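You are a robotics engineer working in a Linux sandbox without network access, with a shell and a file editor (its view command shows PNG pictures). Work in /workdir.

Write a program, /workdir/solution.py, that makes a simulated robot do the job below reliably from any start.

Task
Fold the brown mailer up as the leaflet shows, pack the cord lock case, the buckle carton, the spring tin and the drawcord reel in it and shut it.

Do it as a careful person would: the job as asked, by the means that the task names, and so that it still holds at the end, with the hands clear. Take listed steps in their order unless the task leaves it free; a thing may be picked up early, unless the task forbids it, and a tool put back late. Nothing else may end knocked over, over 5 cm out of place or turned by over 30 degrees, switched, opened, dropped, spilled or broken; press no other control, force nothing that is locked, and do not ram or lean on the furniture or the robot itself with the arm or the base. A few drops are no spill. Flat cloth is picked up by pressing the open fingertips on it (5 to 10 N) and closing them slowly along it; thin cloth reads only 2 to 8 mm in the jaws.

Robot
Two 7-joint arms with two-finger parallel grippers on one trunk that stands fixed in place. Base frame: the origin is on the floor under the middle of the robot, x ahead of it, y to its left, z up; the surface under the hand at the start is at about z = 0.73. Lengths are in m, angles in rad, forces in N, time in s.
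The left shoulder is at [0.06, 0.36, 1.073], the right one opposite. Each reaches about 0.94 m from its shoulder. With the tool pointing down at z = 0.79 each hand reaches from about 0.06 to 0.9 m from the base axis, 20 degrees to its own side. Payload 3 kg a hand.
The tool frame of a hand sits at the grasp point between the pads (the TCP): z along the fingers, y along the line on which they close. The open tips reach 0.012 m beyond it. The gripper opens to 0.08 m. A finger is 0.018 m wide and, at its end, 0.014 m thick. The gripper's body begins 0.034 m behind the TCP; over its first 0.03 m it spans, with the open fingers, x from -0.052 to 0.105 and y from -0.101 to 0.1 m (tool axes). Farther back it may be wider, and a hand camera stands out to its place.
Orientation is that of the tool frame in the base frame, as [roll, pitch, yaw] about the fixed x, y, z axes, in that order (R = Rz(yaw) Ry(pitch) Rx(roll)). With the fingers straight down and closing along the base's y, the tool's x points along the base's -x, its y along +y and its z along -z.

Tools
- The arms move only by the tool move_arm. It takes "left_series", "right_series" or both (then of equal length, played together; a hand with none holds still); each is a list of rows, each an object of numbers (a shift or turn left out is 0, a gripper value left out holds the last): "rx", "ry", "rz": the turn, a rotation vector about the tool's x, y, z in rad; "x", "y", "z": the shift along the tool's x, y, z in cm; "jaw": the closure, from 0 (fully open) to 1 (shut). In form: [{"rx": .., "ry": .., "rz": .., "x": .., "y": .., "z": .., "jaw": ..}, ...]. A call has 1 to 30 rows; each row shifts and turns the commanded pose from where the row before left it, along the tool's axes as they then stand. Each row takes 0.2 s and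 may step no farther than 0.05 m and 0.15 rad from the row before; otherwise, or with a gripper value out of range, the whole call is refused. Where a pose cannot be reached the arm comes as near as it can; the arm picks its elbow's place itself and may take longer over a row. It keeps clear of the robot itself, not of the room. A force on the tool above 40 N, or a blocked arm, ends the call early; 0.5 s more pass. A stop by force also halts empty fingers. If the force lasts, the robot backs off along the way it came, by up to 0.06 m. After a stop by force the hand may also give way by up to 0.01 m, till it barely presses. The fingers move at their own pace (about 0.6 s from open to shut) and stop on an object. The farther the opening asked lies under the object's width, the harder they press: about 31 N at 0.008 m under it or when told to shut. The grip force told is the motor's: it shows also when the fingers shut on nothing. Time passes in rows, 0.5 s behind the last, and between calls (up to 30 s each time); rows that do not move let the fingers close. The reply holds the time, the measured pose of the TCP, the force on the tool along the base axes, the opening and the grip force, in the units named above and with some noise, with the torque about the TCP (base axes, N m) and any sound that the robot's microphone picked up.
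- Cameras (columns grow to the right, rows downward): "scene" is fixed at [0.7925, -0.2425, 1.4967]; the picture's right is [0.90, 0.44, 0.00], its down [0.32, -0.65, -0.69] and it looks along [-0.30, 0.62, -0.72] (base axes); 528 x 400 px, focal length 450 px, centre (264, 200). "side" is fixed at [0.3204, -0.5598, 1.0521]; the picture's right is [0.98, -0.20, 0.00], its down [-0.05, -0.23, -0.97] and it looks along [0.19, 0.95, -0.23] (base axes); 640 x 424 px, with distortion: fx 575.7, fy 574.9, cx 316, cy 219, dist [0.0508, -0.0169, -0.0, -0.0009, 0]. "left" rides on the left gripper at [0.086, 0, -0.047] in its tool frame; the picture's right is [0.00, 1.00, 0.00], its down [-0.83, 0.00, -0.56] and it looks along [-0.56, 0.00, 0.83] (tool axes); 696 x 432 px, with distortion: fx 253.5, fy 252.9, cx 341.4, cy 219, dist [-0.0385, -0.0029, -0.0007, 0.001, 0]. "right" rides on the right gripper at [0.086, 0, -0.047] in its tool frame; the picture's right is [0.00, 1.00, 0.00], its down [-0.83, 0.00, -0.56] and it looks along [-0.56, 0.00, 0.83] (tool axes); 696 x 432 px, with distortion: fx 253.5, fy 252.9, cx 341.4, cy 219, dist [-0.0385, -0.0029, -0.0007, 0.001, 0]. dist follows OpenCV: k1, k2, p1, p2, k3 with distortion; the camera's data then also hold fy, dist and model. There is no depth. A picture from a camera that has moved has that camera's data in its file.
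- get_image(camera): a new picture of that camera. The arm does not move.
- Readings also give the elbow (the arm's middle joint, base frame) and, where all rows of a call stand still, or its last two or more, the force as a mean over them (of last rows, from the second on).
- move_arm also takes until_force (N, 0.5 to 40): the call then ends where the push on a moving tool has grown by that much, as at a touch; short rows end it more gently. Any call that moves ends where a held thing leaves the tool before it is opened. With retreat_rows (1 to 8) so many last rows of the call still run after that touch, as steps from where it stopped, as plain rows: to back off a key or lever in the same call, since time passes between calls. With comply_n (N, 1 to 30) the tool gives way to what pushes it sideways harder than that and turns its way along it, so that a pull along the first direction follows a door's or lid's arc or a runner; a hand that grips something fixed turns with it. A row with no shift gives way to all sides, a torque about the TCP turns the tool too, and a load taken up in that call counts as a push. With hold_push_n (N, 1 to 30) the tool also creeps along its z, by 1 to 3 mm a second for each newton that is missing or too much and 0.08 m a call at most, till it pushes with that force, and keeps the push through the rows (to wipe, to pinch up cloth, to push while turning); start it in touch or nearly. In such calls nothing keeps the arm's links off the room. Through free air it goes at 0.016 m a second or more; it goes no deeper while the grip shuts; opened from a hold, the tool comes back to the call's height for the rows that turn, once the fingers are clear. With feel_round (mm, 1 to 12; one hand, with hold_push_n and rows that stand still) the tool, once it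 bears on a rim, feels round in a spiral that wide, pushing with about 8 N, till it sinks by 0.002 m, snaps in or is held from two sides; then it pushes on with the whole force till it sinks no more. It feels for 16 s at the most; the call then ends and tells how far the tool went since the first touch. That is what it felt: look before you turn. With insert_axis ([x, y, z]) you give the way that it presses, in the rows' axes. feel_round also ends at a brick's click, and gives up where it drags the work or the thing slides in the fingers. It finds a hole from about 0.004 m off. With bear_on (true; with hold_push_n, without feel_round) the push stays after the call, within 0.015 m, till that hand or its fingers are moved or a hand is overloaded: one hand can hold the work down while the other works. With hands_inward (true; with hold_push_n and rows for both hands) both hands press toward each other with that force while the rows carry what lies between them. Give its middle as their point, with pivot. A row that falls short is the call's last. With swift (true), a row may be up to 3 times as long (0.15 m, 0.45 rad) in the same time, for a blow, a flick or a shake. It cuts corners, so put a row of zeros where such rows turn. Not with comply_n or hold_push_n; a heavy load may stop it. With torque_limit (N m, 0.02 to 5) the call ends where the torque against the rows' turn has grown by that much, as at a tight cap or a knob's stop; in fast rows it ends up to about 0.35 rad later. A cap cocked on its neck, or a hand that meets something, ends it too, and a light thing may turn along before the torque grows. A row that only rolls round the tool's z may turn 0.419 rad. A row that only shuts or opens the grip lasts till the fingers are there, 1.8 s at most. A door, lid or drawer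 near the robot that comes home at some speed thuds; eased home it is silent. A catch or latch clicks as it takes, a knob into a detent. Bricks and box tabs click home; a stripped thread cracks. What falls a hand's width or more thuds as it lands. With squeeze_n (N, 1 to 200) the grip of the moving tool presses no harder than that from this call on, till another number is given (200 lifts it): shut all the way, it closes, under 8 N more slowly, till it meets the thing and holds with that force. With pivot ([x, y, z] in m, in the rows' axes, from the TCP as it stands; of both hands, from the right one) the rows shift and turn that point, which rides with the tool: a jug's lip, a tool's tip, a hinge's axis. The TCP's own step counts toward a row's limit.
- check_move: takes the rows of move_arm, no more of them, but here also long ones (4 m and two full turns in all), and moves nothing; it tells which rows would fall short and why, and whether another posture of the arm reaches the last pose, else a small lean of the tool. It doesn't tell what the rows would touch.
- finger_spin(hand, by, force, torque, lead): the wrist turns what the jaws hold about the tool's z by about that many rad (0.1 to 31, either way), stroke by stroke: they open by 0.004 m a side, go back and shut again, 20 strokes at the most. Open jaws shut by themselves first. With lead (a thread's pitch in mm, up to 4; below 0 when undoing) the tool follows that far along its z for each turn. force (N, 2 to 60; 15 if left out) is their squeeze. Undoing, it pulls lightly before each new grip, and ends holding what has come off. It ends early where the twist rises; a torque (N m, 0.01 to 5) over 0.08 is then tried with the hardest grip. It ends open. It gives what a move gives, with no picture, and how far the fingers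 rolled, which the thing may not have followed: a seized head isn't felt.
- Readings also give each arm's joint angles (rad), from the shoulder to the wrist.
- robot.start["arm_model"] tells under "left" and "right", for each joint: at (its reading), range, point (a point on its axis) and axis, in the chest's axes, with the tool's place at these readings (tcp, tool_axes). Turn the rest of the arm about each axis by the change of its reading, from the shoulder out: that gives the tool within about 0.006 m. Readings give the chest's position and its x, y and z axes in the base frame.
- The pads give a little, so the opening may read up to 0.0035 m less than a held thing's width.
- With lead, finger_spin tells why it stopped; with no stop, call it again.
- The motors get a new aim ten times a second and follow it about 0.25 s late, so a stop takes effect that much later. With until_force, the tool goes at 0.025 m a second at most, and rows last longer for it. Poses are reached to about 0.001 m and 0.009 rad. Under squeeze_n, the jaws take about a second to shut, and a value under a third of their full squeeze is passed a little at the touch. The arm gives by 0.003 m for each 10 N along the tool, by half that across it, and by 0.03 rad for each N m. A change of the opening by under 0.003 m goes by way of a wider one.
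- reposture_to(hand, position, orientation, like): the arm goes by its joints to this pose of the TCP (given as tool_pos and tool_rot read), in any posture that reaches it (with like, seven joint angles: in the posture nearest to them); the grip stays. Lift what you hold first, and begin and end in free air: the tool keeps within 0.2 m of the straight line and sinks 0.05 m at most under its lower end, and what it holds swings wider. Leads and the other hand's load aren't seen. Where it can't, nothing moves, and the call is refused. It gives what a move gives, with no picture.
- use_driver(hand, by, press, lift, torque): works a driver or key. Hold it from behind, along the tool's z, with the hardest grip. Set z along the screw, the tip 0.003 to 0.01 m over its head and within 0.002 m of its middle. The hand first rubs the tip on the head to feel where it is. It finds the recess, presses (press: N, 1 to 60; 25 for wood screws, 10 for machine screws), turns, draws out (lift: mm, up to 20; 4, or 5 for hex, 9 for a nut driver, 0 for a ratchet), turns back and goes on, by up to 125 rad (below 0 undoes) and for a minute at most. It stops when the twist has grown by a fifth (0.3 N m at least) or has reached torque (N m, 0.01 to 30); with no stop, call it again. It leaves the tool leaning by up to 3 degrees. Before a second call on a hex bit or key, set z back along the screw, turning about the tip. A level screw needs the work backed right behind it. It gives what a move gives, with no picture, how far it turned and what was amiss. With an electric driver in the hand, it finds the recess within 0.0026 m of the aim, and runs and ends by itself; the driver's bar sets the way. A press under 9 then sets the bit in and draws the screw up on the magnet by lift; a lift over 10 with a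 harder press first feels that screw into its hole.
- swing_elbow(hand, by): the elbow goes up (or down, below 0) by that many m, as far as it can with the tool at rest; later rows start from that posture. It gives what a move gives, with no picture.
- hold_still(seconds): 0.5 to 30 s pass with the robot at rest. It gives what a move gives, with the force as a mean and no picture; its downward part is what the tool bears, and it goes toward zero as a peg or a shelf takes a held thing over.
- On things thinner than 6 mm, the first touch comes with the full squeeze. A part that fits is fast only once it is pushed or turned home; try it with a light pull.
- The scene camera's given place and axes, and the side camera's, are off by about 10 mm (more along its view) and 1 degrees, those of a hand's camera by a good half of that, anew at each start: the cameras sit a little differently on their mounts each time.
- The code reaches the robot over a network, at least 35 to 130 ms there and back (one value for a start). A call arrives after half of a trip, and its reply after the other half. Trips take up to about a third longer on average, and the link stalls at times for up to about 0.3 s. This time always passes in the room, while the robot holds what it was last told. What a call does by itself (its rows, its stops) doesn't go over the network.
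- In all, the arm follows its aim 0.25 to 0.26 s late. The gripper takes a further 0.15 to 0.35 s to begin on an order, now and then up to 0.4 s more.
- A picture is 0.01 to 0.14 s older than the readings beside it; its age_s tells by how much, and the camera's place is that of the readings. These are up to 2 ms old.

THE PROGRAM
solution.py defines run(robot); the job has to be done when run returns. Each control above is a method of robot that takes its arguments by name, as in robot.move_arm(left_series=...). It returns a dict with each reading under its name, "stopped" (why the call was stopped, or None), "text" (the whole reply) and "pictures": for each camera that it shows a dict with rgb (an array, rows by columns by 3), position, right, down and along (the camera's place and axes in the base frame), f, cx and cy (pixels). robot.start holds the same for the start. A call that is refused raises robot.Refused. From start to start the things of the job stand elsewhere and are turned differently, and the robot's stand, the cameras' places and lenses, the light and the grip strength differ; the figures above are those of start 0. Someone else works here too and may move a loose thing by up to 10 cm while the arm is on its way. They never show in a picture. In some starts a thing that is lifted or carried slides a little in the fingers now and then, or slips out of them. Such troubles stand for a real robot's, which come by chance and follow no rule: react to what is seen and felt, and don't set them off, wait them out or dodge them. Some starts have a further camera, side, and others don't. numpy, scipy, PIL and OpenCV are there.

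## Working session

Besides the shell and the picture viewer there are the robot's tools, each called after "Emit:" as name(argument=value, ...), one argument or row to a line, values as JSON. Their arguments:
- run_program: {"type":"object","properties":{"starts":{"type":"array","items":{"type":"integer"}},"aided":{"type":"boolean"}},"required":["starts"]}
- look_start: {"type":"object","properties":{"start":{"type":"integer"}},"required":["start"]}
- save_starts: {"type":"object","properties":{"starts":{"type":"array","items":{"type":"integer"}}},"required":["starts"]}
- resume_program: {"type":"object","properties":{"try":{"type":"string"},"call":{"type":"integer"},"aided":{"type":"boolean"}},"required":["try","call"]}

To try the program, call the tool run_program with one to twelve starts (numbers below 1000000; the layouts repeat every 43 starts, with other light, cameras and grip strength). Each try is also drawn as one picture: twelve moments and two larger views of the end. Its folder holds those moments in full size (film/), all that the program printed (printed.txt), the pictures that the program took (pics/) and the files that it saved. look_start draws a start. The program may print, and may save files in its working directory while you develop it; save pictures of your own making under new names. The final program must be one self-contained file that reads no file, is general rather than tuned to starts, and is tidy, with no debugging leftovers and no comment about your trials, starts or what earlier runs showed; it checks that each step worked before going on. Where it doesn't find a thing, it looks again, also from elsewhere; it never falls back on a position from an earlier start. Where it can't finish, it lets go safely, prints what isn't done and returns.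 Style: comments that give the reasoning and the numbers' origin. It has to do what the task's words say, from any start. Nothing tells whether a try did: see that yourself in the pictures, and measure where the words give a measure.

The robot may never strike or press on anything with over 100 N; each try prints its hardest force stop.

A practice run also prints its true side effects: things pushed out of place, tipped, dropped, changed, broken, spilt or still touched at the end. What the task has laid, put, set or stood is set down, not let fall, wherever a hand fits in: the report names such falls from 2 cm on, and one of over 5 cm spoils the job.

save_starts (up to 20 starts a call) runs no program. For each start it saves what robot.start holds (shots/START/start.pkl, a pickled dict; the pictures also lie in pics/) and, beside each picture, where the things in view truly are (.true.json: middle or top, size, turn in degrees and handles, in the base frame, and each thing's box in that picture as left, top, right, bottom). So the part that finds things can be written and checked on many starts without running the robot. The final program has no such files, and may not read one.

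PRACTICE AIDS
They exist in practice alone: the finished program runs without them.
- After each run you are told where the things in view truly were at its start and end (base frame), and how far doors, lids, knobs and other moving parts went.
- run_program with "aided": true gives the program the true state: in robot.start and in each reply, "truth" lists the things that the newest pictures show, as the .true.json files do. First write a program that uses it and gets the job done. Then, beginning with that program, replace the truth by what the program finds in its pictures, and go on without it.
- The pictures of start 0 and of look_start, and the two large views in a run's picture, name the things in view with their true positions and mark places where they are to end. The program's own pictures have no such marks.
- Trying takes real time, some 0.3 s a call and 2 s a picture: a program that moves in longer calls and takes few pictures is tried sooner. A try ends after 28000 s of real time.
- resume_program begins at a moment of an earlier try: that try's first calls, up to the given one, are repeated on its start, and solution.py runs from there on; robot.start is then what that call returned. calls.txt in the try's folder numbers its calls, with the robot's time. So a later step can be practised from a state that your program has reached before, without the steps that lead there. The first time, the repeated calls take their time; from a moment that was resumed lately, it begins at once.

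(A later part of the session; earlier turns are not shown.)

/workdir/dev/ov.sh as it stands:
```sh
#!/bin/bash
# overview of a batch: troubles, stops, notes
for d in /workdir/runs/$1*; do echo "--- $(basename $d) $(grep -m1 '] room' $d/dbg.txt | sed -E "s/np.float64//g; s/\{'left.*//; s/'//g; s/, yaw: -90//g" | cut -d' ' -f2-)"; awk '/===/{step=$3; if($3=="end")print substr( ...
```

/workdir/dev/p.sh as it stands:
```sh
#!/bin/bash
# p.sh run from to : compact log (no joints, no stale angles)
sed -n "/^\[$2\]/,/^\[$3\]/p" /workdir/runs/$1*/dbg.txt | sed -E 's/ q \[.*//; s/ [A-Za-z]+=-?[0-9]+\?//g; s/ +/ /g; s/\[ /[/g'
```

Emit:
run_program(
  starts=[4,8,10,18,26,20],
  aided=true,
)

```text
start 4: the program ran to its end; ended at 127 s after 71 calls; force stops 1, the hardest at 40 N; side effects: none; picture: runs/056_start4/film.png
truly, at the start (base frame, m): brown mailer middle [0.5, 0.119, 0.731], turned -157.0 degrees; cord lock case middle [0.672, 0.325, 0.741], turned -88.0 degrees; brown mailer inside top [0.501, 0.115, 0.733], turned -157.0 degrees; buckle carton middle [0.426, 0.284, 0.74], turned 79.0 degrees; spring tin middle [0.731, 0.405, 0.74], turned -178.0 degrees; drawcord reel middle [0.593, 0.369, 0.74], turned 145.0 degrees; brown mailer right outer wall middle [0.387, 0.071, 0.731], turned to -0.0 degrees (shut 90.0, open 0.0); brown mailer right back ear middle [0.427, -0.002, 0.731], turned to 0.0 degrees (shut 90.0, open 0.0); brown mailer right wall top middle [0.357, 0.058, 0.731], turned to -0.0 degrees (shut 90.0, open 0.0); brown mailer right inner wall middle [0.328, 0.046, 0.731], turned to -0.0 degrees (shut 90.0, open 0.0); brown mailer right front ear middle [0.362, 0.151, 0.731], turned to -0.0 degrees (shut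 90.0, open 0.0); brown mailer back wall middle [0.533, 0.041, 0.731], turned to -0.0 degrees (shut 90.0, open 0.0); brown mailer right lid wing middle [0.47, -0.076, 0.731], turned to 0.0 degrees (shut 90.0, open 0.0); brown mailer front wall middle [0.467, 0.196, 0.731], turned to 0.0 degrees (shut 90.0, open 0.0); brown mailer lid middle [0.565, -0.035, 0.731], turned to -0.0 degrees (shut 90.0, open 0.0); brown mailer left back ear middle [0.637, 0.087, 0.731], turned to 0.0 degrees (shut 90.0, open 0.0)
truly, at the end (base frame, m): brown mailer middle [0.494, 0.107, 0.732], turned -149.0 degrees; cord lock case middle [0.672, 0.325, 0.741], turned -88.0 degrees; brown mailer inside top [0.497, 0.103, 0.733], turned -149.0 degrees; buckle carton middle [0.405, 0.32, 0.74], turned 13.0 degrees; spring tin middle [0.731, 0.405, 0.74], turned -178.0 degrees; drawcord reel middle [0.593, 0.369, 0.74], turned 145.0 degrees; brown mailer front wall middle [0.451, 0.179, 0.732], turned to 1.2 degrees (shut 90.0, open 0.0); brown mailer back wall middle [0.538, 0.034, 0.732], turned to 0.0 degrees (shut 90.0, open 0.0); brown mailer left front ear middle [0.549, 0.237, 0.732], turned to 0.0 degrees (shut 90.0, open 0.0); brown mailer right back ear middle [0.44, -0.024, 0.732], turned to 0.2 degrees (shut 90.0, open 0.0); brown mailer right outer wall middle [0.39, 0.043, 0.732], turned to 0.0 degrees (shut 90.0, open 0.0); brown mailer lid middle [0.581, -0.037, 0.732], turned to -0.0 degrees (shut 90.0, open 0.0); brown mailer right wall top middle [0.362, 0.026, 0.732], turned to -0.0 degrees (shut 90.0, open 0.0); brown mailer right lid wing middle [0.493, -0.091, 0.732], turned to 0.0 degrees (shut 90.0, open 0.0); brown mailer left outer wall middle [0.599, 0.17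, 0.732], turned to 0.0 degrees (shut 90.0, open 0.0); brown mailer right inner wall middle [0.335, 0.01, 0.732], turned to -0.0 degrees (shut 90.0, open 0.0)
truly, parts that move: brown mailer right outer wall turns from 90 (shut) to 0 (open) degrees: -0 at the start, -0 to 0.1 on the way, 0 at the end; brown mailer right back ear turns from 90 (shut) to 0 (open) degrees: 0 at the start, 0 to 0.2 on the way, 0.2 at the end; brown mailer right wall top turns from 90 (shut) to 0 (open) degrees: -0 at the start, -0 to -0 on the way, -0 at the end; brown mailer right inner wall turns from 90 (shut) to 0 (open) degrees: -0 at the start, -0 to -0 on the way, -0 at the end; brown mailer right front ear turns from 90 (shut) to 0 (open) degrees: -0 at the start, -0 to -0 on the way, 0 at the end; brown mailer back wall turns from 90 (shut) to 0 (open) degrees: -0 at the start, -0 to 0.1 on the way, 0 at the end; brown mailer right lid wing turns from 90 (shut) to 0 (open) degrees: 0 at the start, 0 to 0 on the way, 0 at the end; brown mailer front wall turns from 90 (shut) to 0 (open) degrees: 0 at the start, 0 to 1.2 on the way, 1.2 at the end
[71] === end t=127 real 191  M(3,3,2) y3 t0

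start 8: the program ran to its end; ended at 207 s after 101 calls; force stops 1, the hardest at 40 N; side effects: none; picture: runs/056_start8/film.png
truly, at the start (base frame, m): brown mailer middle [0.416, 0.18, 0.731], turned -114.0 degrees; cord lock case middle [0.704, 0.323, 0.741], turned 119.0 degrees; brown mailer inside top [0.419, 0.178, 0.733], turned -114.0 degrees; buckle carton middle [0.596, 0.391, 0.74], turned 163.0 degrees; spring tin middle [0.56, 0.487, 0.74], turned -5.0 degrees; drawcord reel middle [0.635, 0.507, 0.74], turned 32.0 degrees; brown mailer right back ear middle [0.444, 0.041, 0.731], turned to 0.0 degrees (shut 90.0, open 0.0); brown mailer right outer wall middle [0.365, 0.068, 0.731], turned to -0.0 degrees (shut 90.0, open 0.0); brown mailer right wall top middle [0.352, 0.039, 0.731], turned to 0.0 degrees (shut 90.0, open 0.0); brown mailer left front ear middle [0.387, 0.318, 0.731], turned to -0.0 degrees (shut 90.0, open 0.0); brown mailer right inner wall middle [0.339, 0.01, 0.731], turned to 0.0 degrees (shut 90.0, open 0.0); brown mailer right lid wing middle [0.526, 0.016, 0.731], turned to 0.0 degrees (shut 90.0, open 0.0); brown mailer back wall middle [0.493, 0.145, 0.731], turned to -0.0 degrees (shut 90.0, open 0.0); brown mailer right front ear middle [0.293, 0.11, 0.731], turned to -0.0 degrees (shut 90.0, open 0.0); brown mailer left inner wall middle [0.492, 0.35, 0.731], turned to 0.0 degrees (shut 90.0, open 0.0); brown mailer left wall top middle [0.479, 0.321, 0.731], turned to 0.0 degrees (shut 90.0, open 0.0)
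truly, at the end (base frame, m): brown mailer middle [0.42, 0.078, 0.732], turned -91.0 degrees; cord lock case middle [0.704, 0.323, 0.741], turned 119.0 degrees; brown mailer inside top [0.424, 0.078, 0.733], turned -91.0 degrees; buckle carton middle [0.596, 0.391, 0.74], turned 163.0 degrees; spring tin middle [0.56, 0.487, 0.74], turned -5.0 degrees; drawcord reel middle [0.635, 0.507, 0.74], turned 32.0 degrees; brown mailer tuck flap middle [0.506, 0.077, 0.92], turned to 0.8 degrees (shut 90.0, open 0.0); brown mailer right lid wing middle [0.493, -0.027, 0.843], turned to 0.1 degrees (shut 90.0, open 0.0); brown mailer lid middle [0.495, 0.077, 0.842], turned to 3.0 degrees (shut 90.0, open 0.0); brown mailer left lid wing middle [0.496, 0.18, 0.842], turned to 0.5 degrees (shut 90.0, open 0.0); brown mailer right back ear middle [0.479, -0.037, 0.759], turned to -1.4 degrees (shut 90.0, open 0.0); brown mailer right front ear middle [0.352, -0.035, 0.757], turned to -0.0 degrees (shut 90.0, open 0.0); brown mailer right inner wall middle [0.417, -0.109, 0.732], turned to 0.8 degrees (shut 90.0, open 0.0); brown mailer right wall top middle [0.417, -0.077, 0.732], turned to -0.7 degrees (shut 90.0, open 0.0); brown mailer back wall middle [0.481, 0.077, 0.76], turned to 78.4 degrees (shut 90.0, open 0.0); brown mailer right outer wall middle [0.418, -0.045, 0.732], turned to -0.1 degrees (shut 90.0, open 0.0)
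truly, parts that move: brown mailer right back ear turns from 90 (shut) to 0 (open) degrees: 0 at the start, -1.6 to 0.2 on the way, -1.4 at the end; brown mailer right outer wall turns from 90 (shut) to 0 (open) degrees: -0 at the start, -2.1 to 0.4 on the way, -0.1 at the end; brown mailer right wall top turns from 90 (shut) to 0 (open) degrees: 0 at the start, -1.1 to 0.3 on the way, -0.7 at the end; brown mailer left front ear turns from 90 (shut) to 0 (open) degrees: -0 at the start, -0 to -0 on the way, 0 at the end; brown mailer right inner wall turns from 90 (shut) to 0 (open) degrees: 0 at the start, 0 to 1.4 on the way, 0.8 at the end; brown mailer right lid wing turns from 90 (shut) to 0 (open) degrees: 0 at the start, 0 to 0.1 on the way, 0.1 at the end; brown mailer back wall turns from 90 (shut) to 0 (open) degrees: -0 at the start, -0 to 135.5 on the way, 78.4 at the end; brown mailer right front ear turns from 90 (shut) to 0 (open) degrees: -0 at the start, -0 to -0 on the way, -0 at the end
[101] === end t=207 real 363 B=78 L=3 F=68? M(-1,-0,2) y-0 t

start 10: the program ran to its end; ended at 148 s after 64 calls; force stops 2, the hardest at 40 N; side effects: none; picture: runs/056_start10/film.png
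truly, at the start (base frame, m): brown mailer middle [0.393, 0.119, 0.731], turned -79.0 degrees; cord lock case middle [0.58, 0.456, 0.741], turned 24.0 degrees; brown mailer inside top [0.397, 0.12, 0.733], turned -79.0 degrees; buckle carton middle [0.49, 0.357, 0.74], turned -107.0 degrees; spring tin middle [0.628, 0.312, 0.74], turned 75.0 degrees; drawcord reel middle [0.435, 0.455, 0.74], turned -148.0 degrees; brown mailer right lid wing middle [0.578, 0.05, 0.731], turned to 0.0 degrees (shut 90.0, open 0.0); brown mailer right back ear middle [0.496, 0.023, 0.731], turned to 0.0 degrees (shut 90.0, open 0.0); brown mailer lid middle [0.557, 0.151, 0.731], turned to -0.0 degrees (shut 90.0, open 0.0); brown mailer back wall middle [0.476, 0.135, 0.731], turned to -0.0 degrees (shut 90.0, open 0.0); brown mailer tuck flap middle [0.635, 0.167, 0.731], turned to -0.0 degrees (shut 90.0, open 0.0); brown mailer right outer wall middle [0.416, -0.001, 0.731], turned to -0.0 degrees (shut 90.0, open 0.0); brown mailer right wall top middle [0.423, -0.033, 0.731], turned to 0.0 degrees (shut 90.0, open 0.0); brown mailer right inner wall middle [0.429, -0.064, 0.731], turned to 0.0 degrees (shut 90.0, open 0.0); brown mailer left inner wall middle [0.356, 0.302, 0.731], turned to 0.0 degrees (shut 90.0, open 0.0); brown mailer left wall top middle [0.362, 0.271, 0.731], turned to 0.0 degrees (shut 90.0, open 0.0)
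truly, at the end (base frame, m): brown mailer middle [0.4, 0.121, 0.732], turned -76.0 degrees; cord lock case middle [0.58, 0.456, 0.741], turned 24.0 degrees; brown mailer inside top [0.404, 0.122, 0.733], turned -76.0 degrees; buckle carton middle [0.49, 0.357, 0.74], turned -107.0 degrees; spring tin middle [0.628, 0.312, 0.74], turned 75.0 degrees; drawcord reel middle [0.435, 0.455, 0.74], turned -148.0 degrees; brown mailer back wall middle [0.483, 0.141, 0.732], turned to 0.0 degrees (shut 90.0, open 0.0); brown mailer front wall middle [0.319, 0.101, 0.732], turned to 0.4 degrees (shut 90.0, open 0.0); brown mailer left back ear middle [0.454, 0.252, 0.732], turned to 0.2 degrees (shut 90.0, open 0.0); brown mailer left outer wall middle [0.372, 0.24, 0.732], turned to 0.3 degrees (shut 90.0, open 0.0); brown mailer right front ear middle [0.347, -0.01, 0.732], turned to -0.0 degrees (shut 90.0, open 0.0); brown mailer lid middle [0.563, 0.161, 0.732], turned to -0.0 degrees (shut 90.0, open 0.0); brown mailer left wall top middle [0.364, 0.272, 0.732], turned to 0.0 degrees (shut 90.0, open 0.0); brown mailer left lid wing middle [0.54, 0.261, 0.732], turned to 0.0 degrees (shut 90.0, open 0.0); brown mailer left inner wall middle [0.356, 0.303, 0.732], turned to -0.0 degrees (shut 90.0, open 0.0); brown mailer right back ear middle [0.508, 0.03, 0.732], turned to 0.0 degrees (shut 90.0, open 0.0)
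truly, parts that move: brown mailer right lid wing turns from 90 (shut) to 0 (open) degrees: 0 at the start, 0 to 0 on the way, -0 at the end; brown mailer right back ear turns from 90 (shut) to 0 (open) degrees: 0 at the start, 0 to 0 on the way, 0 at the end; brown mailer lid turns from 90 (shut) to 0 (open) degrees: -0 at the start, -0 to -0 on the way, -0 at the end; brown mailer back wall turns from 90 (shut) to 0 (open) degrees: -0 at the start, -0 to -0 on the way, 0 at the end; brown mailer tuck flap turns from 90 (shut) to 0 (open) degrees: -0 at the start, -0 to -0 on the way, -0 at the end; brown mailer right outer wall turns from 90 (shut) to 0 (open) degrees: -0 at the start, -0 to -0 on the way, 0 at the end; brown mailer right wall top turns from 90 (shut) to 0 (open) degrees: 0 at the start, 0 to 0 on the way, -0 at the end; brown mailer right inner wall turns from 90 (shut) to 0 (open) degrees: 0 at the start, 0 to 0 on the way, -0 at the end
[64] === end t=148 real 233  M(2,6,2) y2 t0

start 18: the program ran to its end; ended at 127 s after 56 calls; force stops 0; side effects: none; picture: runs/056_start18/film.png
truly, at the start (base frame, m): brown mailer middle [0.334, 0.074, 0.731], turned -91.0 degrees; cord lock case middle [0.643, 0.242, 0.741], turned -78.0 degrees; brown mailer inside top [0.338, 0.074, 0.733], turned -91.0 degrees; buckle carton middle [0.492, 0.298, 0.74], turned -152.0 degrees; spring tin middle [0.603, 0.522, 0.74], turned -121.0 degrees; drawcord reel middle [0.393, 0.359, 0.74], turned -154.0 degrees; brown mailer lid middle [0.501, 0.072, 0.731], turned to -0.0 degrees (shut 90.0, open 0.0); brown mailer back wall middle [0.418, 0.073, 0.731], turned to -0.0 degrees (shut 90.0, open 0.0); brown mailer left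 lid wing middle [0.503, 0.175, 0.731], turned to 0.0 degrees (shut 90.0, open 0.0); brown mailer tuck flap middle [0.58, 0.071, 0.731], turned to -0.0 degrees (shut 90.0, open 0.0); brown mailer right lid wing middle [0.501, -0.031, 0.731], turned to 0.0 degrees (shut 90.0, open 0.0); brown mailer left back ear middle [0.418, 0.187, 0.731], turned to 0.0 degrees (shut 90.0, open 0.0); brown mailer right back ear middle [0.416, -0.042, 0.731], turned to 0.0 degrees (shut 90.0, open 0.0); brown mailer left outer wall middle [0.335, 0.196, 0.731], turned to -0.0 degrees (shut 90.0, open 0.0); brown mailer left inner wall middle [0.335, 0.26, 0.731], turned to 0.0 degrees (shut 90.0, open 0.0); brown mailer right outer wall middle [0.332, -0.049, 0.731], turned to -0.0 degrees (shut 90.0, open 0.0)
truly, at the end (base frame, m): brown mailer middle [0.336, 0.073, 0.732], turned -90.0 degrees; cord lock case middle [0.643, 0.242, 0.741], turned -78.0 degrees; brown mailer inside top [0.34, 0.073, 0.733], turned -90.0 degrees; buckle carton middle [0.492, 0.298, 0.74], turned -152.0 degrees; spring tin middle [0.604, 0.42, 0.74], turned -107.0 degrees; drawcord reel middle [0.393, 0.359, 0.74], turned -154.0 degrees; brown mailer left front ear middle [0.264, 0.188, 0.754], turned to 0.4 degrees (shut 90.0, open 0.0); brown mailer front wall middle [0.263, 0.073, 0.755], turned to 53.7 degrees (shut 90.0, open 0.0); brown mailer left outer wall middle [0.336, 0.196, 0.732], turned to 0.6 degrees (shut 90.0, open 0.0); brown mailer left wall top middle [0.336, 0.228, 0.732], turned to -0.0 degrees (shut 90.0, open 0.0); brown mailer left inner wall middle [0.336, 0.26, 0.732], turned to -0.0 degrees (shut 90.0, open 0.0); brown mailer right front ear middle [0.264, -0.041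, 0.754], turned to -0.0 degrees (shut 90.0, open 0.0); brown mailer left back ear middle [0.419, 0.188, 0.732], turned to 0.0 degrees (shut 90.0, open 0.0); brown mailer back wall middle [0.42, 0.074, 0.732], turned to -0.0 degrees (shut 90.0, open 0.0); brown mailer right outer wall middle [0.336, -0.049, 0.732], turned to 0.0 degrees (shut 90.0, open 0.0); brown mailer right wall top middle [0.336, -0.081, 0.732], turned to -0.0 degrees (shut 90.0, open 0.0)
truly, parts that move: brown mailer lid turns from 90 (shut) to 0 (open) degrees: -0 at the start, -0 to 0.1 on the way, 0 at the end; brown mailer back wall turns from 90 (shut) to 0 (open) degrees: -0 at the start, -0 to 0.5 on the way, -0 at the end; brown mailer left lid wing turns from 90 (shut) to 0 (open) degrees: 0 at the start, 0 to 0.6 on the way, 0 at the end; brown mailer tuck flap turns from 90 (shut) to 0 (open) degrees: -0 at the start, -0 to -0 on the way, -0 at the end; brown mailer right lid wing turns from 90 (shut) to 0 (open) degrees: 0 at the start, 0 to 0 on the way, 0 at the end; brown mailer left back ear turns from 90 (shut) to 0 (open) degrees: 0 at the start, 0 to 0.7 on the way, 0 at the end; brown mailer right back ear turns from 90 (shut) to 0 (open) degrees: 0 at the start, 0 to 0 on the way, 0 at the end; brown mailer left outer wall turns from 90 (shut) to 0 (open) degrees: -0 at the start, -0 to 0.9 on the way, 0.6 at the end
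[56] === end t=127 real 175 F=54 M(336,73,2) y-90 t0

start 26: the program ran to its end; ended at 199 s after 100 calls; force stops 0; side effects: none; picture: runs/056_start26/film.png
truly, at the start (base frame, m): brown mailer middle [0.431, 0.149, 0.731], turned -72.0 degrees; cord lock case middle [0.448, 0.435, 0.741], turned -64.0 degrees; brown mailer inside top [0.435, 0.15, 0.733], turned -72.0 degrees; buckle carton middle [0.725, 0.431, 0.74], turned -8.0 degrees; spring tin middle [0.614, 0.424, 0.74], turned -54.0 degrees; drawcord reel middle [0.695, 0.35, 0.74], turned 105.0 degrees; brown mailer right outer wall middle [0.469, 0.033, 0.731], turned to -0.0 degrees (shut 90.0, open 0.0); brown mailer right wall top middle [0.479, 0.002, 0.731], turned to 0.0 degrees (shut 90.0, open 0.0); brown mailer right back ear middle [0.546, 0.066, 0.731], turned to 0.0 degrees (shut 90.0, open 0.0); brown mailer right inner wall middle [0.489, -0.028, 0.731], turned to 0.0 degrees (shut 90.0, open 0.0); brown mailer right front ear middle [0.387, 0.015, 0.731], turned to -0.0 degrees (shut 90.0, open 0.0); brown mailer back wall middle [0.512, 0.175, 0.731], turned to -0.0 degrees (shut 90.0, open 0.0); brown mailer front wall middle [0.351, 0.123, 0.731], turned to 0.0 degrees (shut 90.0, open 0.0); brown mailer right lid wing middle [0.623, 0.103, 0.731], turned to 0.0 degrees (shut 90.0, open 0.0); brown mailer lid middle [0.59, 0.201, 0.731], turned to -0.0 degrees (shut 90.0, open 0.0); brown mailer left back ear middle [0.475, 0.284, 0.731], turned to 0.0 degrees (shut 90.0, open 0.0)
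truly, at the end (base frame, m): brown mailer middle [0.418, 0.027, 0.732], turned -90.0 degrees; cord lock case middle [0.448, 0.435, 0.741], turned -64.0 degrees; brown mailer inside top [0.422, 0.027, 0.733], turned -90.0 degrees; buckle carton middle [0.725, 0.431, 0.74], turned -8.0 degrees; spring tin middle [0.614, 0.424, 0.74], turned -54.0 degrees; drawcord reel middle [0.695, 0.35, 0.74], turned 105.0 degrees; brown mailer tuck flap middle [0.504, 0.027, 0.92], turned to 0.9 degrees (shut 90.0, open 0.0); brown mailer right lid wing middle [0.494, -0.076, 0.842], turned to 0.2 degrees (shut 90.0, open 0.0); brown mailer lid middle [0.494, 0.027, 0.842], turned to 5.0 degrees (shut 90.0, open 0.0); brown mailer left lid wing middle [0.493, 0.13, 0.842], turned to 0.4 degrees (shut 90.0, open 0.0); brown mailer right back ear middle [0.48, -0.088, 0.759], turned to 0.1 degrees (shut 90.0, open 0.0); brown mailer right front ear middle [0.353, -0.088, 0.758], turned to -0.0 degrees (shut 90.0, open 0.0); brown mailer right inner wall middle [0.418, -0.16, 0.732], turned to 0.5 degrees (shut 90.0, open 0.0); brown mailer right wall top middle [0.418, -0.128, 0.732], turned to -0.4 degrees (shut 90.0, open 0.0); brown mailer back wall middle [0.48, 0.027, 0.76], turned to 77.0 degrees (shut 90.0, open 0.0); liner ring middle [0.475, -0.265, 0.75], turned -90.0 degrees
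truly, parts that move: brown mailer right outer wall turns from 90 (shut) to 0 (open) degrees: -0 at the start, -2.2 to 0.7 on the way, -0.1 at the end; brown mailer right wall top turns from 90 (shut) to 0 (open) degrees: 0 at the start, -0.7 to 1 on the way, -0.4 at the end; brown mailer right back ear turns from 90 (shut) to 0 (open) degrees: 0 at the start, 0 to 0.1 on the way, 0.1 at the end; brown mailer right inner wall turns from 90 (shut) to 0 (open) degrees: 0 at the start, 0 to 1.4 on the way, 0.5 at the end; brown mailer right front ear turns from 90 (shut) to 0 (open) degrees: -0 at the start, -0 to -0 on the way, -0 at the end; brown mailer back wall turns from 90 (shut) to 0 (open) degrees: -0 at the start, -0.1 to 133.7 on the way, 77 at the end; brown mailer front wall turns from 90 (shut) to 0 (open) degrees: 0 at the start, 0 to 124.5 on the way, 69.8 at the end; brown mailer right lid wing turns from 90 (shut) to 0 (open) degrees: 0 at the start, 0 to 0.3 on the way, 0.2 at the end
[100] === end t=199 real 335 B=77 F=70? L=5 M(-0,-4,2) y1 t0

start 20: the program ran to its end; ended at 280 s after 135 calls; force stops 0; side effects: none; picture: runs/056_start20/film.png
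truly, at the start (base frame, m): brown mailer middle [0.464, 0.171, 0.731], turned -118.0 degrees; cord lock case middle [0.429, 0.438, 0.741], turned -10.0 degrees; brown mailer inside top [0.467, 0.169, 0.733], turned -118.0 degrees; buckle carton middle [0.587, 0.532, 0.74], turned 15.0 degrees; spring tin middle [0.337, 0.357, 0.74], turned 50.0 degrees; drawcord reel middle [0.507, 0.45, 0.74], turned 107.0 degrees; brown mailer right back ear middle [0.483, 0.031, 0.731], turned to 0.0 degrees (shut 90.0, open 0.0); brown mailer right outer wall middle [0.406, 0.063, 0.731], turned to -0.0 degrees (shut 90.0, open 0.0); brown mailer right lid wing middle [0.563, 0.0, 0.731], turned to 0.0 degrees (shut 90.0, open 0.0); brown mailer right wall top middle [0.391, 0.034, 0.731], turned to 0.0 degrees (shut 90.0, open 0.0); brown mailer back wall middle [0.538, 0.131, 0.731], turned to -0.0 degrees (shut 90.0, open 0.0); brown mailer right inner wall middle [0.375, 0.006, 0.731], turned to 0.0 degrees (shut 90.0, open 0.0); brown mailer lid middle [0.611, 0.091, 0.731], turned to -0.0 degrees (shut 90.0, open 0.0); brown mailer right front ear middle [0.336, 0.109, 0.731], turned to -0.0 degrees (shut 90.0, open 0.0); liner ring middle [0.425, -0.165, 0.75], turned -90.0 degrees; brown mailer front wall middle [0.39, 0.211, 0.731], turned to 0.0 degrees (shut 90.0, open 0.0)
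truly, at the end (base frame, m): brown mailer middle [0.404, 0.125, 0.732], turned -90.0 degrees; cord lock case middle [0.429, 0.438, 0.741], turned -10.0 degrees; brown mailer inside top [0.408, 0.125, 0.733], turned -90.0 degrees; buckle carton middle [0.587, 0.532, 0.74], turned 15.0 degrees; spring tin middle [0.62, 0.409, 0.74], turned -25.0 degrees; drawcord reel middle [0.507, 0.45, 0.74], turned 107.0 degrees; brown mailer tuck flap middle [0.487, 0.125, 0.921], turned to 0.8 degrees (shut 90.0, open 0.0); brown mailer right lid wing middle [0.478, 0.022, 0.843], turned to 0.1 degrees (shut 90.0, open 0.0); brown mailer lid middle [0.478, 0.125, 0.842], turned to 5.3 degrees (shut 90.0, open 0.0); brown mailer left lid wing middle [0.478, 0.228, 0.843], turned to 1.1 degrees (shut 90.0, open 0.0); brown mailer right back ear middle [0.466, 0.011, 0.759], turned to -0.9 degrees (shut 90.0, open 0.0); brown mailer right front ear middle [0.339, 0.011, 0.757], turned to -0.0 degrees (shut 90.0, open 0.0); brown mailer right inner wall middle [0.404, -0.061, 0.732], turned to 0.8 degrees (shut 90.0, open 0.0); liner ring middle [0.425, -0.165, 0.75], turned -90.0 degrees; brown mailer right wall top middle [0.404, -0.03, 0.732], turned to -0.9 degrees (shut 90.0, open 0.0); brown mailer back wall middle [0.466, 0.125, 0.76], turned to 78.2 degrees (shut 90.0, open 0.0)
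truly, parts that move: brown mailer right back ear turns from 90 (shut) to 0 (open) degrees: 0 at the start, -0.9 to 0 on the way, -0.9 at the end; brown mailer right outer wall turns from 90 (shut) to 0 (open) degrees: -0 at the start, -0.7 to 0.3 on the way, 0 at the end; brown mailer right lid wing turns from 90 (shut) to 0 (open) degrees: 0 at the start, 0 to 0.1 on the way, 0.1 at the end; brown mailer right wall top turns from 90 (shut) to 0 (open) degrees: 0 at the start, -1.1 to 0 on the way, -0.9 at the end; brown mailer back wall turns from 90 (shut) to 0 (open) degrees: -0 at the start, -0 to 134.9 on the way, 78.2 at the end; brown mailer right inner wall turns from 90 (shut) to 0 (open) degrees: 0 at the start, 0 to 1.3 on the way, 0.8 at the end; brown mailer lid turns from 90 (shut) to 0 (open) degrees: -0 at the start, -0 to 15.2 on the way, 5.3 at the end; brown mailer right front ear turns from 90 (shut) to 0 (open) degrees: -0 at the start, -0 to -0 on the way, -0 at the end
[135] === end t=280 real 408 B=78 L=5 F=70? M(-0,-1,2) y-0 t
```

```bash
cd /workdir; dev/ov.sh 056; for s in 8 26 20; do grep -h 'pic' runs/056_start$s/dbg.txt | grep -oE ' [BL]=[0-9]+\??' | tr -d '\n'; echo; done
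```

```text
--- 056_start10 room 254.0 550.0 734.0 {x: (399.0), y: 30.0} {x: 490, y: 30.0} 
  2: raising the front wall: the front stands at 0 degrees
  2: [55] STOP stopped in row 4 (left hand): the force on the tool passed its limit at 40 N 
  2: raising the front wall: the front stands at -0 degrees
  2: [62] STOP stopped in row 3 (left hand): the force on the tool passed its limit at 40 N 
  2: Not done: raising the front wall
[64] === end t=148 real 233  M(2,6,2) y2 t0
--- 056_start18 room 256.0 550.0 740.0 {x: (397.0), y: 30.0} {x: 490, y: 30.0} 
  3: [51] NOTE ['right hand out of reach, approached as far as the arm can: row 5 (row 5: the arm would meet the other arm; short by 0.019 m and 
  3: bending the back crease: the right hand fell short
  3: [52] NOTE ['right hand out of reach, approached as far as the arm can: row 1 (row 1: the arm would meet the other arm; short by 0.005 m and 
  3: [55] NOTE ['right hand out of reach, approached as far as the arm can: row 1 (row 1: the arm would meet the other arm; short by 0.042 m and 
  3: bending the back crease: the right hand fell short
  3: [56] NOTE ['right hand out of reach, approached as far as the arm can: row 1 (row 1: the arm would meet the other arm; short by 0.006 m and 
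  3: Not done: bending the back crease
[56] === end t=127 real 175 F=54 M(336,73,2) y-90 t0
--- 056_start20 room 204.0 650.0 750.0 {x: (403.0), y: 130.0} {x: 490, y: 130.0} 
  2: raising the front wall: the front stands at -0 degrees
[135] === end t=280 real 408 B=78 L=5 F=70? M(-0,-1,2) y-0 t0
--- 056_start26 room 202.0 550.0 764.0 {x: 420, y: 30.0} {x: 490, y: 30.0} 
[100] === end t=199 real 335 B=77 F=70? L=5 M(-0,-4,2) y1 t0
--- 056_start4 room 354.0 550.0 810.0 {x: 420, y: 30.0} {x: 490, y: 30.0} 
  2: raising the front wall: the left elbow would meet the wall
  2: raising the front wall: the left elbow would meet the wall
  2: [66] STOP stopped in row 3 (right hand): the force on the tool passed its limit at 40 N 
  2: Not done: raising the front wall
[71] === end t=127 real 191  M(3,3,2) y3 t0
--- 056_start8 room 304.0 600.0 780.0 {x: 420, y: 80.0} {x: 490, y: 80.0} 
  3: [42] STOP stopped in row 4 (right hand): the force on the tool passed its limit at 40 N 
[101] === end t=207 real 363 B=78 L=3 F=68? M(-1,-0,2) y-0 t0
 B=18? B=18? L=3 B=18? L=5 B=18? L=7 B=18? L=9 B=18? L=10 B=18? L=12 B=18? L=11 B=18? L=11
 B=16? L=3 B=16? L=6 B=16? L=8 B=16? L=11 B=16? L=12 B=16? L=13 B=16? L=15 B=16? L=14 B=16? L=13
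 B=16? L=4 B=16? L=7 B=16? L=8 B=16? L=10 B=16? L=12 B=16? L=14 B=16? L=15 B=16? L=14 B=16? L=14
```

```bash
cd /workdir; dev/p.sh 056_start4 20 72 | cut -c1-200; echo; dev/p.sh 056_start10 10 64 | cut -c1-200
```

```text
[20] pick:1120 l [425 285 23] e [0. -0.8 0.4] F [0.3 0.8 -0.1] w 65.6 | M(500,119,1) y-157 t0
[21] pick:1123 l [425 285 57] e [0.1 -1.2 0.3] F [0.8 0.6 -1.2] w 65.6 | M(500,119,1) y-157 t0
[22] shift_item:1175 l [404 320 57] e [-0.6 0.5 0.1] F [-0.1 -0.8 0.7] w 65.6 | M(500,119,1) y-157 t0
[23] shift_item:1176 l [404 320 24] e [0.6 0.7 -0.2] F [-0.1 0.5 0.5] w 65.6 | M(500,119,1) y-157 t0
[24] shift_item:1178 l [404 320 24] e [0.6 0.7 -0.3] F [-1. 0.4 1. ] w 75.7 | M(500,119,1) y-157 t0
[25] shift_item:1179 l [404 320 200] e [1. 1.1 0.5] F [0.2 1.2 0.1] w 75.7 | M(500,119,1) y-157 t0
[25] === 2 raising the front wall t=51 real 78
[26] swing r cost 0.5 [1. 0.3 -0.2 2. 0.1 0.8 -1.2] 
[27] LOOK r 0.89 err(1.7,0.1) -0.2 
[28] approach:924 r [40 35 50] e [-1.1 -0.5 0.2] F [-0.1 0. -0.3] w 70.3 | M(-2,-0,1) y0 t0
[29] raise_front:1309 r [40 35 23] e [0. -0.1 1.1] F [0.3 0.5 0.4] w 70.3 | M(-2,-0,1) y0 t0
[30] raise_front:1311 r [40 35 11] e [-0.4 -0.1 6.7] F [1.7 0.4 14.9] w 69.9 | M(-2,-0,1) y0 t0
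[31] swing l cost 6.5 [0.8 -0.1 -0.5 2.6 -0.1 0.6 -0.7] 
[32] LOOK l 1.00 err(0.3,0.4) -0.1 
[33] approach:924 l [-35 -135 33] e [2.3 0.6 0.1] F [0.7 0.4 0.3] w 0.1 | M(-0,-0,1) y0 t0
[34] raise_front:1313 l [-35 -132 17] e [0.8 -0.3 0.5] F [-0.1 0.8 0. ] w 0.1 | M(-0,-0,1) y0 t0
[35] raise_front:1314 l [-35 -121 13] e [-0.8 -2.7 0. ] F [1. -7.7 5. ] w 0.1 | M(-0,-0,1) y0 t0
[41] raise_front:1323 l [-35 -121 13] e [-0.9 -2.6 0. ] F [1.2 -7. 3.7] w 0.1 | M(0,1,1) y0 t0
raising the front wall: the left elbow would meet the wall
[42] release:940 l [-35 -123 88] e [0.5 -1.5 0.4] F [-1.2 0.3 -0.2] w 50.6 | M(9,6,1) y5 t0
[43] let_go:949 l [-35 -123 200] e [-0.1 -2.6 1.5] F [-0.2 -0.7 -0.4] w 50.6 | M(8,5,1) y5 t0
[44] release:940 r [40 60 80] e [-0.1 0.1 1.4] F [-0.1 -0.1 0.1] w 80.0 | M(6,4,2) y5 t0
[45] let_go:949 r [40 60 200] e [0.2 0. -0.3] F [0.1 1.2 -0.5] w 80.0 | M(6,4,2) y5 t0
[46] swing l cost 0.2 [0.4 -0.3 -0.1 2.5 -0. 1. -1.3] 
[47] swing r cost 0.3 [0.5 -0.2 -0.1 2.4 -0. 1. -1.1] 
[49] LOOK lr 1.00 err(0.6,0.3) -0.2 
[50] swing r cost 0.6 [1. 0.3 -0.2 2. 0.1 0.8 -1.3] 
[51] LOOK r 0.87 err(1.5,-0.0) -0.2 
[52] approach:924 r [40 35 50] e [-0.4 -1.6 -1.9] F [0.5 0.4 0.5] w 69.9 | M(-1,0,2) y0 t0
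[53] raise_front:1309 r [40 35 23] e [-0. -0.4 -1.7] F [0.3 -0.6 0. ] w 69.9 | M(-1,0,2) y0 t0
[54] raise_front:1311 r [40 35 11] e [-0.4 0. 6.6] F [5. 1.7 15.8] w 70.1 | M(-1,0,1) y0 t0
[55] swing l cost 8.1 [0.8 -0.2 -0.5 2.7 -0.1 0.6 -0.6] 
[56] LOOK l 0.99 err(0.1,0.7) -0.2 
[57] approach:924 l [-35 -135 33] e [-0.2 1. -0.5] F [1.1 0.8 0.5] w 0.0 | M(-0,-1,1) y0 t0
[58] raise_front:1313 l [-35 -132 17] e [-0.2 -0.1 -0.9] F [1.1 -0. 0. ] w 0.0 | M(-0,-1,1) y0 t0
[59] raise_front:1314 l [-35 -121 13] e [-1.1 -3. 0.4] F [-1.9 -5.9 0.2] w 0.0 | M(-0,-1,1) y0 t0
[65] raise_front:1323 l [-35 -121 13] e [-1.2 -2.9 0.4] F [-1.7 -6.4 0.1] w 0.0 | M(-1,-0,1) y0 t0
raising the front wall: the left elbow would meet the wall
[66] STOP stopped in row 3 (right hand): the force on the tool passed its limit at 40 N (the readings are from after the stop); the commanded pose is now the me
[67] after_stop:718 r [40 35 11] e [-1.2 0.7 6.6] F [5.6 0.2 14.8] w 70.2 | M(3,4,1) y3 t0
[68] after_stop:719 l [-35 -123 88] e [-1.3 0.9 -0.4] F [0.4 0.8 -0.5] w 49.6 | M(4,4,1) y3 t0
[68] release:940 l [-35 -123 88] e [-1.3 0.9 -0.4] F [0.4 0.8 -0.5] w 49.6 | M(4,4,1) y3 t0
[69] let_go:949 l [-35 -123 200] e [1.2 0.6 -1. ] F [0.4 -0.7 0. ] w 49.6 | M(4,4,1) y3 t0
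[70] release:940 r [40 60 80] e [-0.1 0.3 1.4] F [0.7 0.2 0.3] w 80.1 | M(2,4,2) y3 t0
[71] let_go:949 r [40 60 200] e [-0.6 2.3 1.4] F [0.1 0.2 -0.5] w 80.1 | M(2,4,2) y3 t0
Not done: raising the front wall
[71] === end t=127 real 191 M(3,3,2) y3 t0
```

```bash
cd /workdir; sed -n '/^\[31\]/,/^\[42\]/p' runs/056_start4/dbg.txt | cut -c1-220; sed -n '36,42p' runs/056_start4/calls.txt | cut -c1-200; echo; sed -n '/^\[11\]/,/^\[64\]/p' runs/056_start10/dbg.txt | sed -E 's/ +/ /g' | cut -c1-200
```

```text
[31]    swing l cost 6.5 [ 0.8 -0.1 -0.5  2.6 -0.1  0.6 -0.7] 
[32] LOOK l 1.00 err(0.3,0.4) -0.1 
[33]     approach:924 l [ -35 -135   33] e [2.3 0.6 0.1] F [0.7 0.4 0.3] w 0.1 |  M(-0,-0,1) y0 t0 q [ 0.54  0.41 -0.19  2.56  0.57  0.19 -1.24]
[34]     raise_front:1313 l [ -35 -132   17] e [ 0.8 -0.3  0.5] F [-0.1  0.8  0. ] w 0.1 |  M(-0,-0,1) y0 t0 q [ 0.47  0.46 -0.12  2.54  0.56  0.15 -1.24]
[35]     raise_front:1314 l [ -35 -121   13] e [-0.8 -2.7  0. ] F [ 1.  -7.7  5. ] w 0.1 |  M(-0,-0,1) y0 t0 q [ 0.42  0.47 -0.08  2.52  0.46  0.14 -1.13]
[41]     raise_front:1323 l [ -35 -121   13] e [-0.9 -2.6  0. ] F [ 1.2 -7.   3.7] w 0.1 |  M(0,1,1) y0 t0 q [ 0.42  0.48 -0.08  2.52  0.46  0.14 -1.13]
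raising the front wall: the left elbow would meet the wall
[42]     release:940 l [ -35 -123   88] e [ 0.5 -1.5  0.4] F [-1.2  0.3 -0.2] w 50.6 |  M(9,6,1) y5 t0 q [ 0.56  0.23 -0.26  2.6   0.28  0.31 -0.99]
36 73.5 s swing_elbow
37 74.4 s swing_elbow
38 75.4 s swing_elbow
39 76.3 s swing_elbow
40 77.3 s swing_elbow
41 78.3 s swing_elbow
42 80.3 s move_arm

[11] swing l cost 2.6 [-0.6 -0.6 1.1 2.4 0.6 1.1 1.7] 
[13] swing l cost 0.4 [-0. -0.6 0.1 2.7 0. 1. 0. ] 
[14] SPOT spring tin (629,311) err(1.1,-1.3) 0 score 0.85
[14] SPOT cord lock case (578,455) err(-1.5,-1.4) -0 score 0.53
[14] SPOT buckle carton (489,357) err(-1.2,-0.4) 0 score 0.25
[14] SPOT drawcord reel (435,454) err(0.1,-0.6) 0 score 0.86
[14] room 254.0 550.0 734.0 {'x': np.float64(399.0), 'y': 30.0, 'yaw': -90} {'x': 490, 'y': 30.0, 'yaw': -90} {'left': array([ 4.3, -1.8, 9.6, 0.1, -0.3, -0.2]), 'right': array([-0.8, 3.2, 5.1, -0.5, 
[14] LOOK 0.00 err(0.7,-0.7) 0.3 
[14] === 1 making room t=25 real 53
[14] === 2 raising the front wall t=25 real 53
[15] swing l cost 1.9 [ 0.2 -0.2 0.4 2.7 0.1 0.6 -2.5] 
[16] LOOK l 0.91 err(0.3,-2.3) 0.3 
[17] approach:924 l [-40 35 50] e [-1.6 -1. 3.3] F [ 0.2 0.2 -0.1] w 70.5 | M(-0,2,1) y-0 t0 q [ 0.15 0.38 0.26 2.44 0.22 0.72 -2.73]
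[18] raise_front:1309 l [-40 35 23] e [-0. -0.6 0.4] F [-0.6 -0.2 1. ] w 70.5 | M(-0,2,1) y-0 t0 q [ 0.15 0.46 0.26 2.41 0.21 0.65 -2.73]
[19] raise_front:1311 l [-40 35 11] e [0.2 0.4 6.6] F [-3.8 -7. 22.2] w 70.5 | M(-0,2,1) y-0 t0 q [ 0.15 0.48 0.26 2.4 0.2 0.64 -2.73]
[21] swing r cost 10.2 [ 0.2 -0. 0.9 2.5 0. 0.7 -2.1] 
[22] LOOK r 0.99 err(1.6,-0.5) 0.3 
[23] approach:924 r [ 35 -135 33] e [-0.8 -2.3 1.6] F [-0.3 0.3 -0.4] w 0.1 | M(-2,1,1) y-0 t0 q [ 0.55 0.5 0.44 2.43 -0.8 0.32 -1.49]
[24] raise_front:1313 r [ 35 -132 17] e [-0.2 -0.9 0. ] F [-0. -0.1 -0.5] w 0.1 | M(-2,1,1) y-0 t0 q [ 0.59 0.55 0.39 2.4 -0.85 0.29 -1.46]
[25] raise_front:1314 r [ 35 -121 13] e [ 0.3 -2. 0.1] F [ 2.4 -3.9 1.5] w 0.1 | M(-1,2,1) y-0 t0 q [ 0.58 0.57 0.39 2.38 -0.85 0.3 -1.48]
[27] raise_front:1323 r [ 35 -115 18] e [ 1.3 -1.5 -0.7] F [ 0.4 0.8 -0.3] w 0.1 | M(-1,3,1) y1 t0 q [ 1.24 0.52 -0.2 2.35 -1.57 0.23 -0.79]
[28] raise_front:1324 r [ 35 -58 54] e [ 1.3 -1.2 -1.2] F [-0.2 -0.5 0.1] w 0.1 | M(-1,3,1) y1 t0 q [ 1.13 0.47 -0.19 2.31 -1.36 0.23 -1.04]
[30] raise_front:1326 r [ 35 -141 41] e [ 0.5 -1. -0.3] F [ 0.1 0.8 -0.5] w 0.1 | M(-1,3,1) y1 t0 q [ 1.27 0.42 -0.18 2.43 -1.49 0.27 -0.77]
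[31] raise_front:1327 r [ 35 -141 200] e [ 0.8 -0.9 -0.1] F [-0.7 -0.5 -0.4] w 0.1 | M(-1,3,1) y1 t0 q [ 1. -0.03 0.12 2.52 0.01 0.66 -2.22]
[32] LOOK r 0.99 err(1.5,-0.3) -0.1 F0(-0)
raising the front wall: the front stands at 0 degrees
[33] release:940 l [-40 60 80] e [-0.7 -0.9 0.3] F [-0.5 -0.7 0.1] w 80.1 | M(-4,5,2) y1 t0 q [ 0.11 0.34 0.27 2.38 0.2 0.81 -2.73]
[34] let_go:949 l [-40 60 200] e [ 0.3 1.5 -0.3] F [-0.4 0.3 -1.1] w 80.1 | M(-4,5,2) y1 t0 q [ 0.14 -0.12 0.33 2.62 0.07 0.65 -2.53]
[36] swing r cost 3.9 [-0.1 -1. 0. 2.8 0. 1.4 -0.1] 
[37] swing l cost 0.4 [ 0.4 -0.3 -0.1 2.5 -0. 1. -1.3] 
[38] swing r cost 0.4 [ 0.5 -0.2 -0.1 2.4 -0. 1. -1.1] 
[40] LOOK lr 1.00 err(0.6,-0.9) -0.2 F0(-0)
[41] swing l cost 1.7 [ 0.1 -0.2 0.4 2.7 0.1 0.6 -2.5] 
[42] LOOK l 0.97 err(0.5,-2.0) -0.2 
[43] approach:924 l [-40 35 50] e [ 2.2 -3. -3.3] F [ 0.5 -0.5 0.7] w 69.8 | M(-1,2,2) y0 t0 q [ 0.13 0.4 0.28 2.43 0.21 0.71 -2.72]
[44] raise_front:1309 l [-40 35 23] e [ 2.4 -3.6 -1.9] F [ 0.1 0.1 -0.4] w 69.8 | M(-1,2,2) y0 t0 q [ 0.13 0.47 0.27 2.41 0.2 0.65 -2.72]
[45] raise_front:1311 l [-40 35 11] e [ 0.4 -2.3 6.6] F [-1.3 -7.1 21.6] w 69.8 | M(-0,3,1) y0 t0 q [ 0.13 0.48 0.27 2.41 0.19 0.64 -2.72]
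[47] swing r cost 11.8 [ 0.2 -0. 0.9 2.5 0. 0.7 -2.1] 
[48] LOOK r 0.99 err(1.3,-0.5) -0.3 
[49] approach:924 r [ 35 -135 33] e [ 2.4 -0.6 -3. ] F [-0.5 0. 0. ] w 0.1 | M(-1,1,1) y0 t0 q [ 0.55 0.52 0.43 2.42 -0.81 0.32 -1.49]
[50] raise_front:1313 r [ 35 -132 17] e [ 1.3 -1.5 -1.4] F [0.5 0.1 0.6] w 0.1 | M(-1,1,1) y0 t0 q [ 0.58 0.56 0.39 2.39 -0.85 0.3 -1.46]
[51] raise_front:1314 r [ 35 -121 13] e [ 0.2 -1.4 -0.1] F [-0.6 -3.9 0.7] w 0.1 | M(-1,1,1) y0 t0 q [ 0.57 0.58 0.39 2.36 -0.84 0.31 -1.49]
[52] raise_front:1320 r [ 35 -119 13] e [ 0.2 -3.1 -0.1] F [ 0.6 -5.1 1.4] w 0.1 | M(-1,2,1) y0 t0 q [ 0.56 0.58 0.39 2.36 -0.84 0.31 -1.49]
[54] raise_front:1323 r [ 35 -114 18] e [ 1.4 -4.2 -0.8] F [-0.3 -7. -1.8] w 0.1 | F=8 M(-0,6,1) y2 t0 q [ 1.23 0.53 -0.19 2.33 -1.57 0.23 -0.81]
[55] STOP stopped in row 4 (left hand): the force on the tool passed its limit at 40 N (the readings are from after the stop); the commanded pose is now the mea
[56] after_stop:718 l [-40 35 11] e [0.6 2.6 6.6] F [ 0.4 4.7 18.6] w 69.7 | M(1,9,1) y2 t0 q [ 0.12 0.48 0.27 2.41 0.19 0.63 -2.72]
[57] after_stop:719 r [ 35 -58 54] e [ 0.9 -1.1 1.8] F [-1.3 0.4 -0.7] w 0.1 | M(-0,6,1) y2 t0 q [ 1.11 0.47 -0.17 2.31 -1.33 0.23 -1.09]
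[57] raise_front:1324 r [ 35 -58 54] e [ 0.9 -1.1 1.8] F [-1.3 0.4 -0.7] w 0.1 | M(-0,6,1) y2 t0 q [ 1.11 0.47 -0.17 2.31 -1.33 0.23 -1.09]
[59] raise_front:1326 r [ 35 -141 41] e [ 1.4 -0.5 1.1] F [-0.6 -0.9 0.6] w 0.1 | M(-0,6,1) y2 t0 q [ 1.22 0.42 -0.14 2.42 -1.49 0.28 -0.81]
[60] raise_front:1327 r [ 35 -141 200] e [-0.1 0. 1.3] F [ 0.6 -0.3 0.7] w 0.1 | M(-0,6,1) y2 t0 q [ 0.93 -0.02 0.19 2.49 0. 0.67 -2.24]
[61] LOOK r 1.00 err(0.9,-0.9) -0.3 F-0(-1)
raising the front wall: the front stands at -0 degrees
[62] STOP stopped in row 3 (left hand): the force on the tool passed its limit at 40 N (the readings are from after the stop); the commanded pose is now the mea
[63] after_stop:719 l [-40 60 80] e [-1.3 -2.3 -0.3] F [ 0.6 -0.6 -0.1] w 79.7 | M(2,6,2) y2 t0 q [ 0.08 0.34 0.29 2.39 0.19 0.8 -2.72]
[63] release:940 l [-40 60 80] e [-1.3 -2.3 -0.3] F [ 0.6 -0.6 -0.1] w 79.7 | M(2,6,2) y2 t0 q [ 0.08 0.34 0.29 2.39 0.19 0.8 -2.72]
[64] let_go:949 l [-40 60 200] e [ 0.3 1.4 -0.3] F [-0.6 0.3 -0.6] w 79.7 | M(2,6,2) y2 t0 q [ 0.11 -0.12 0.35 2.62 0.06 0.64 -2.53]
```

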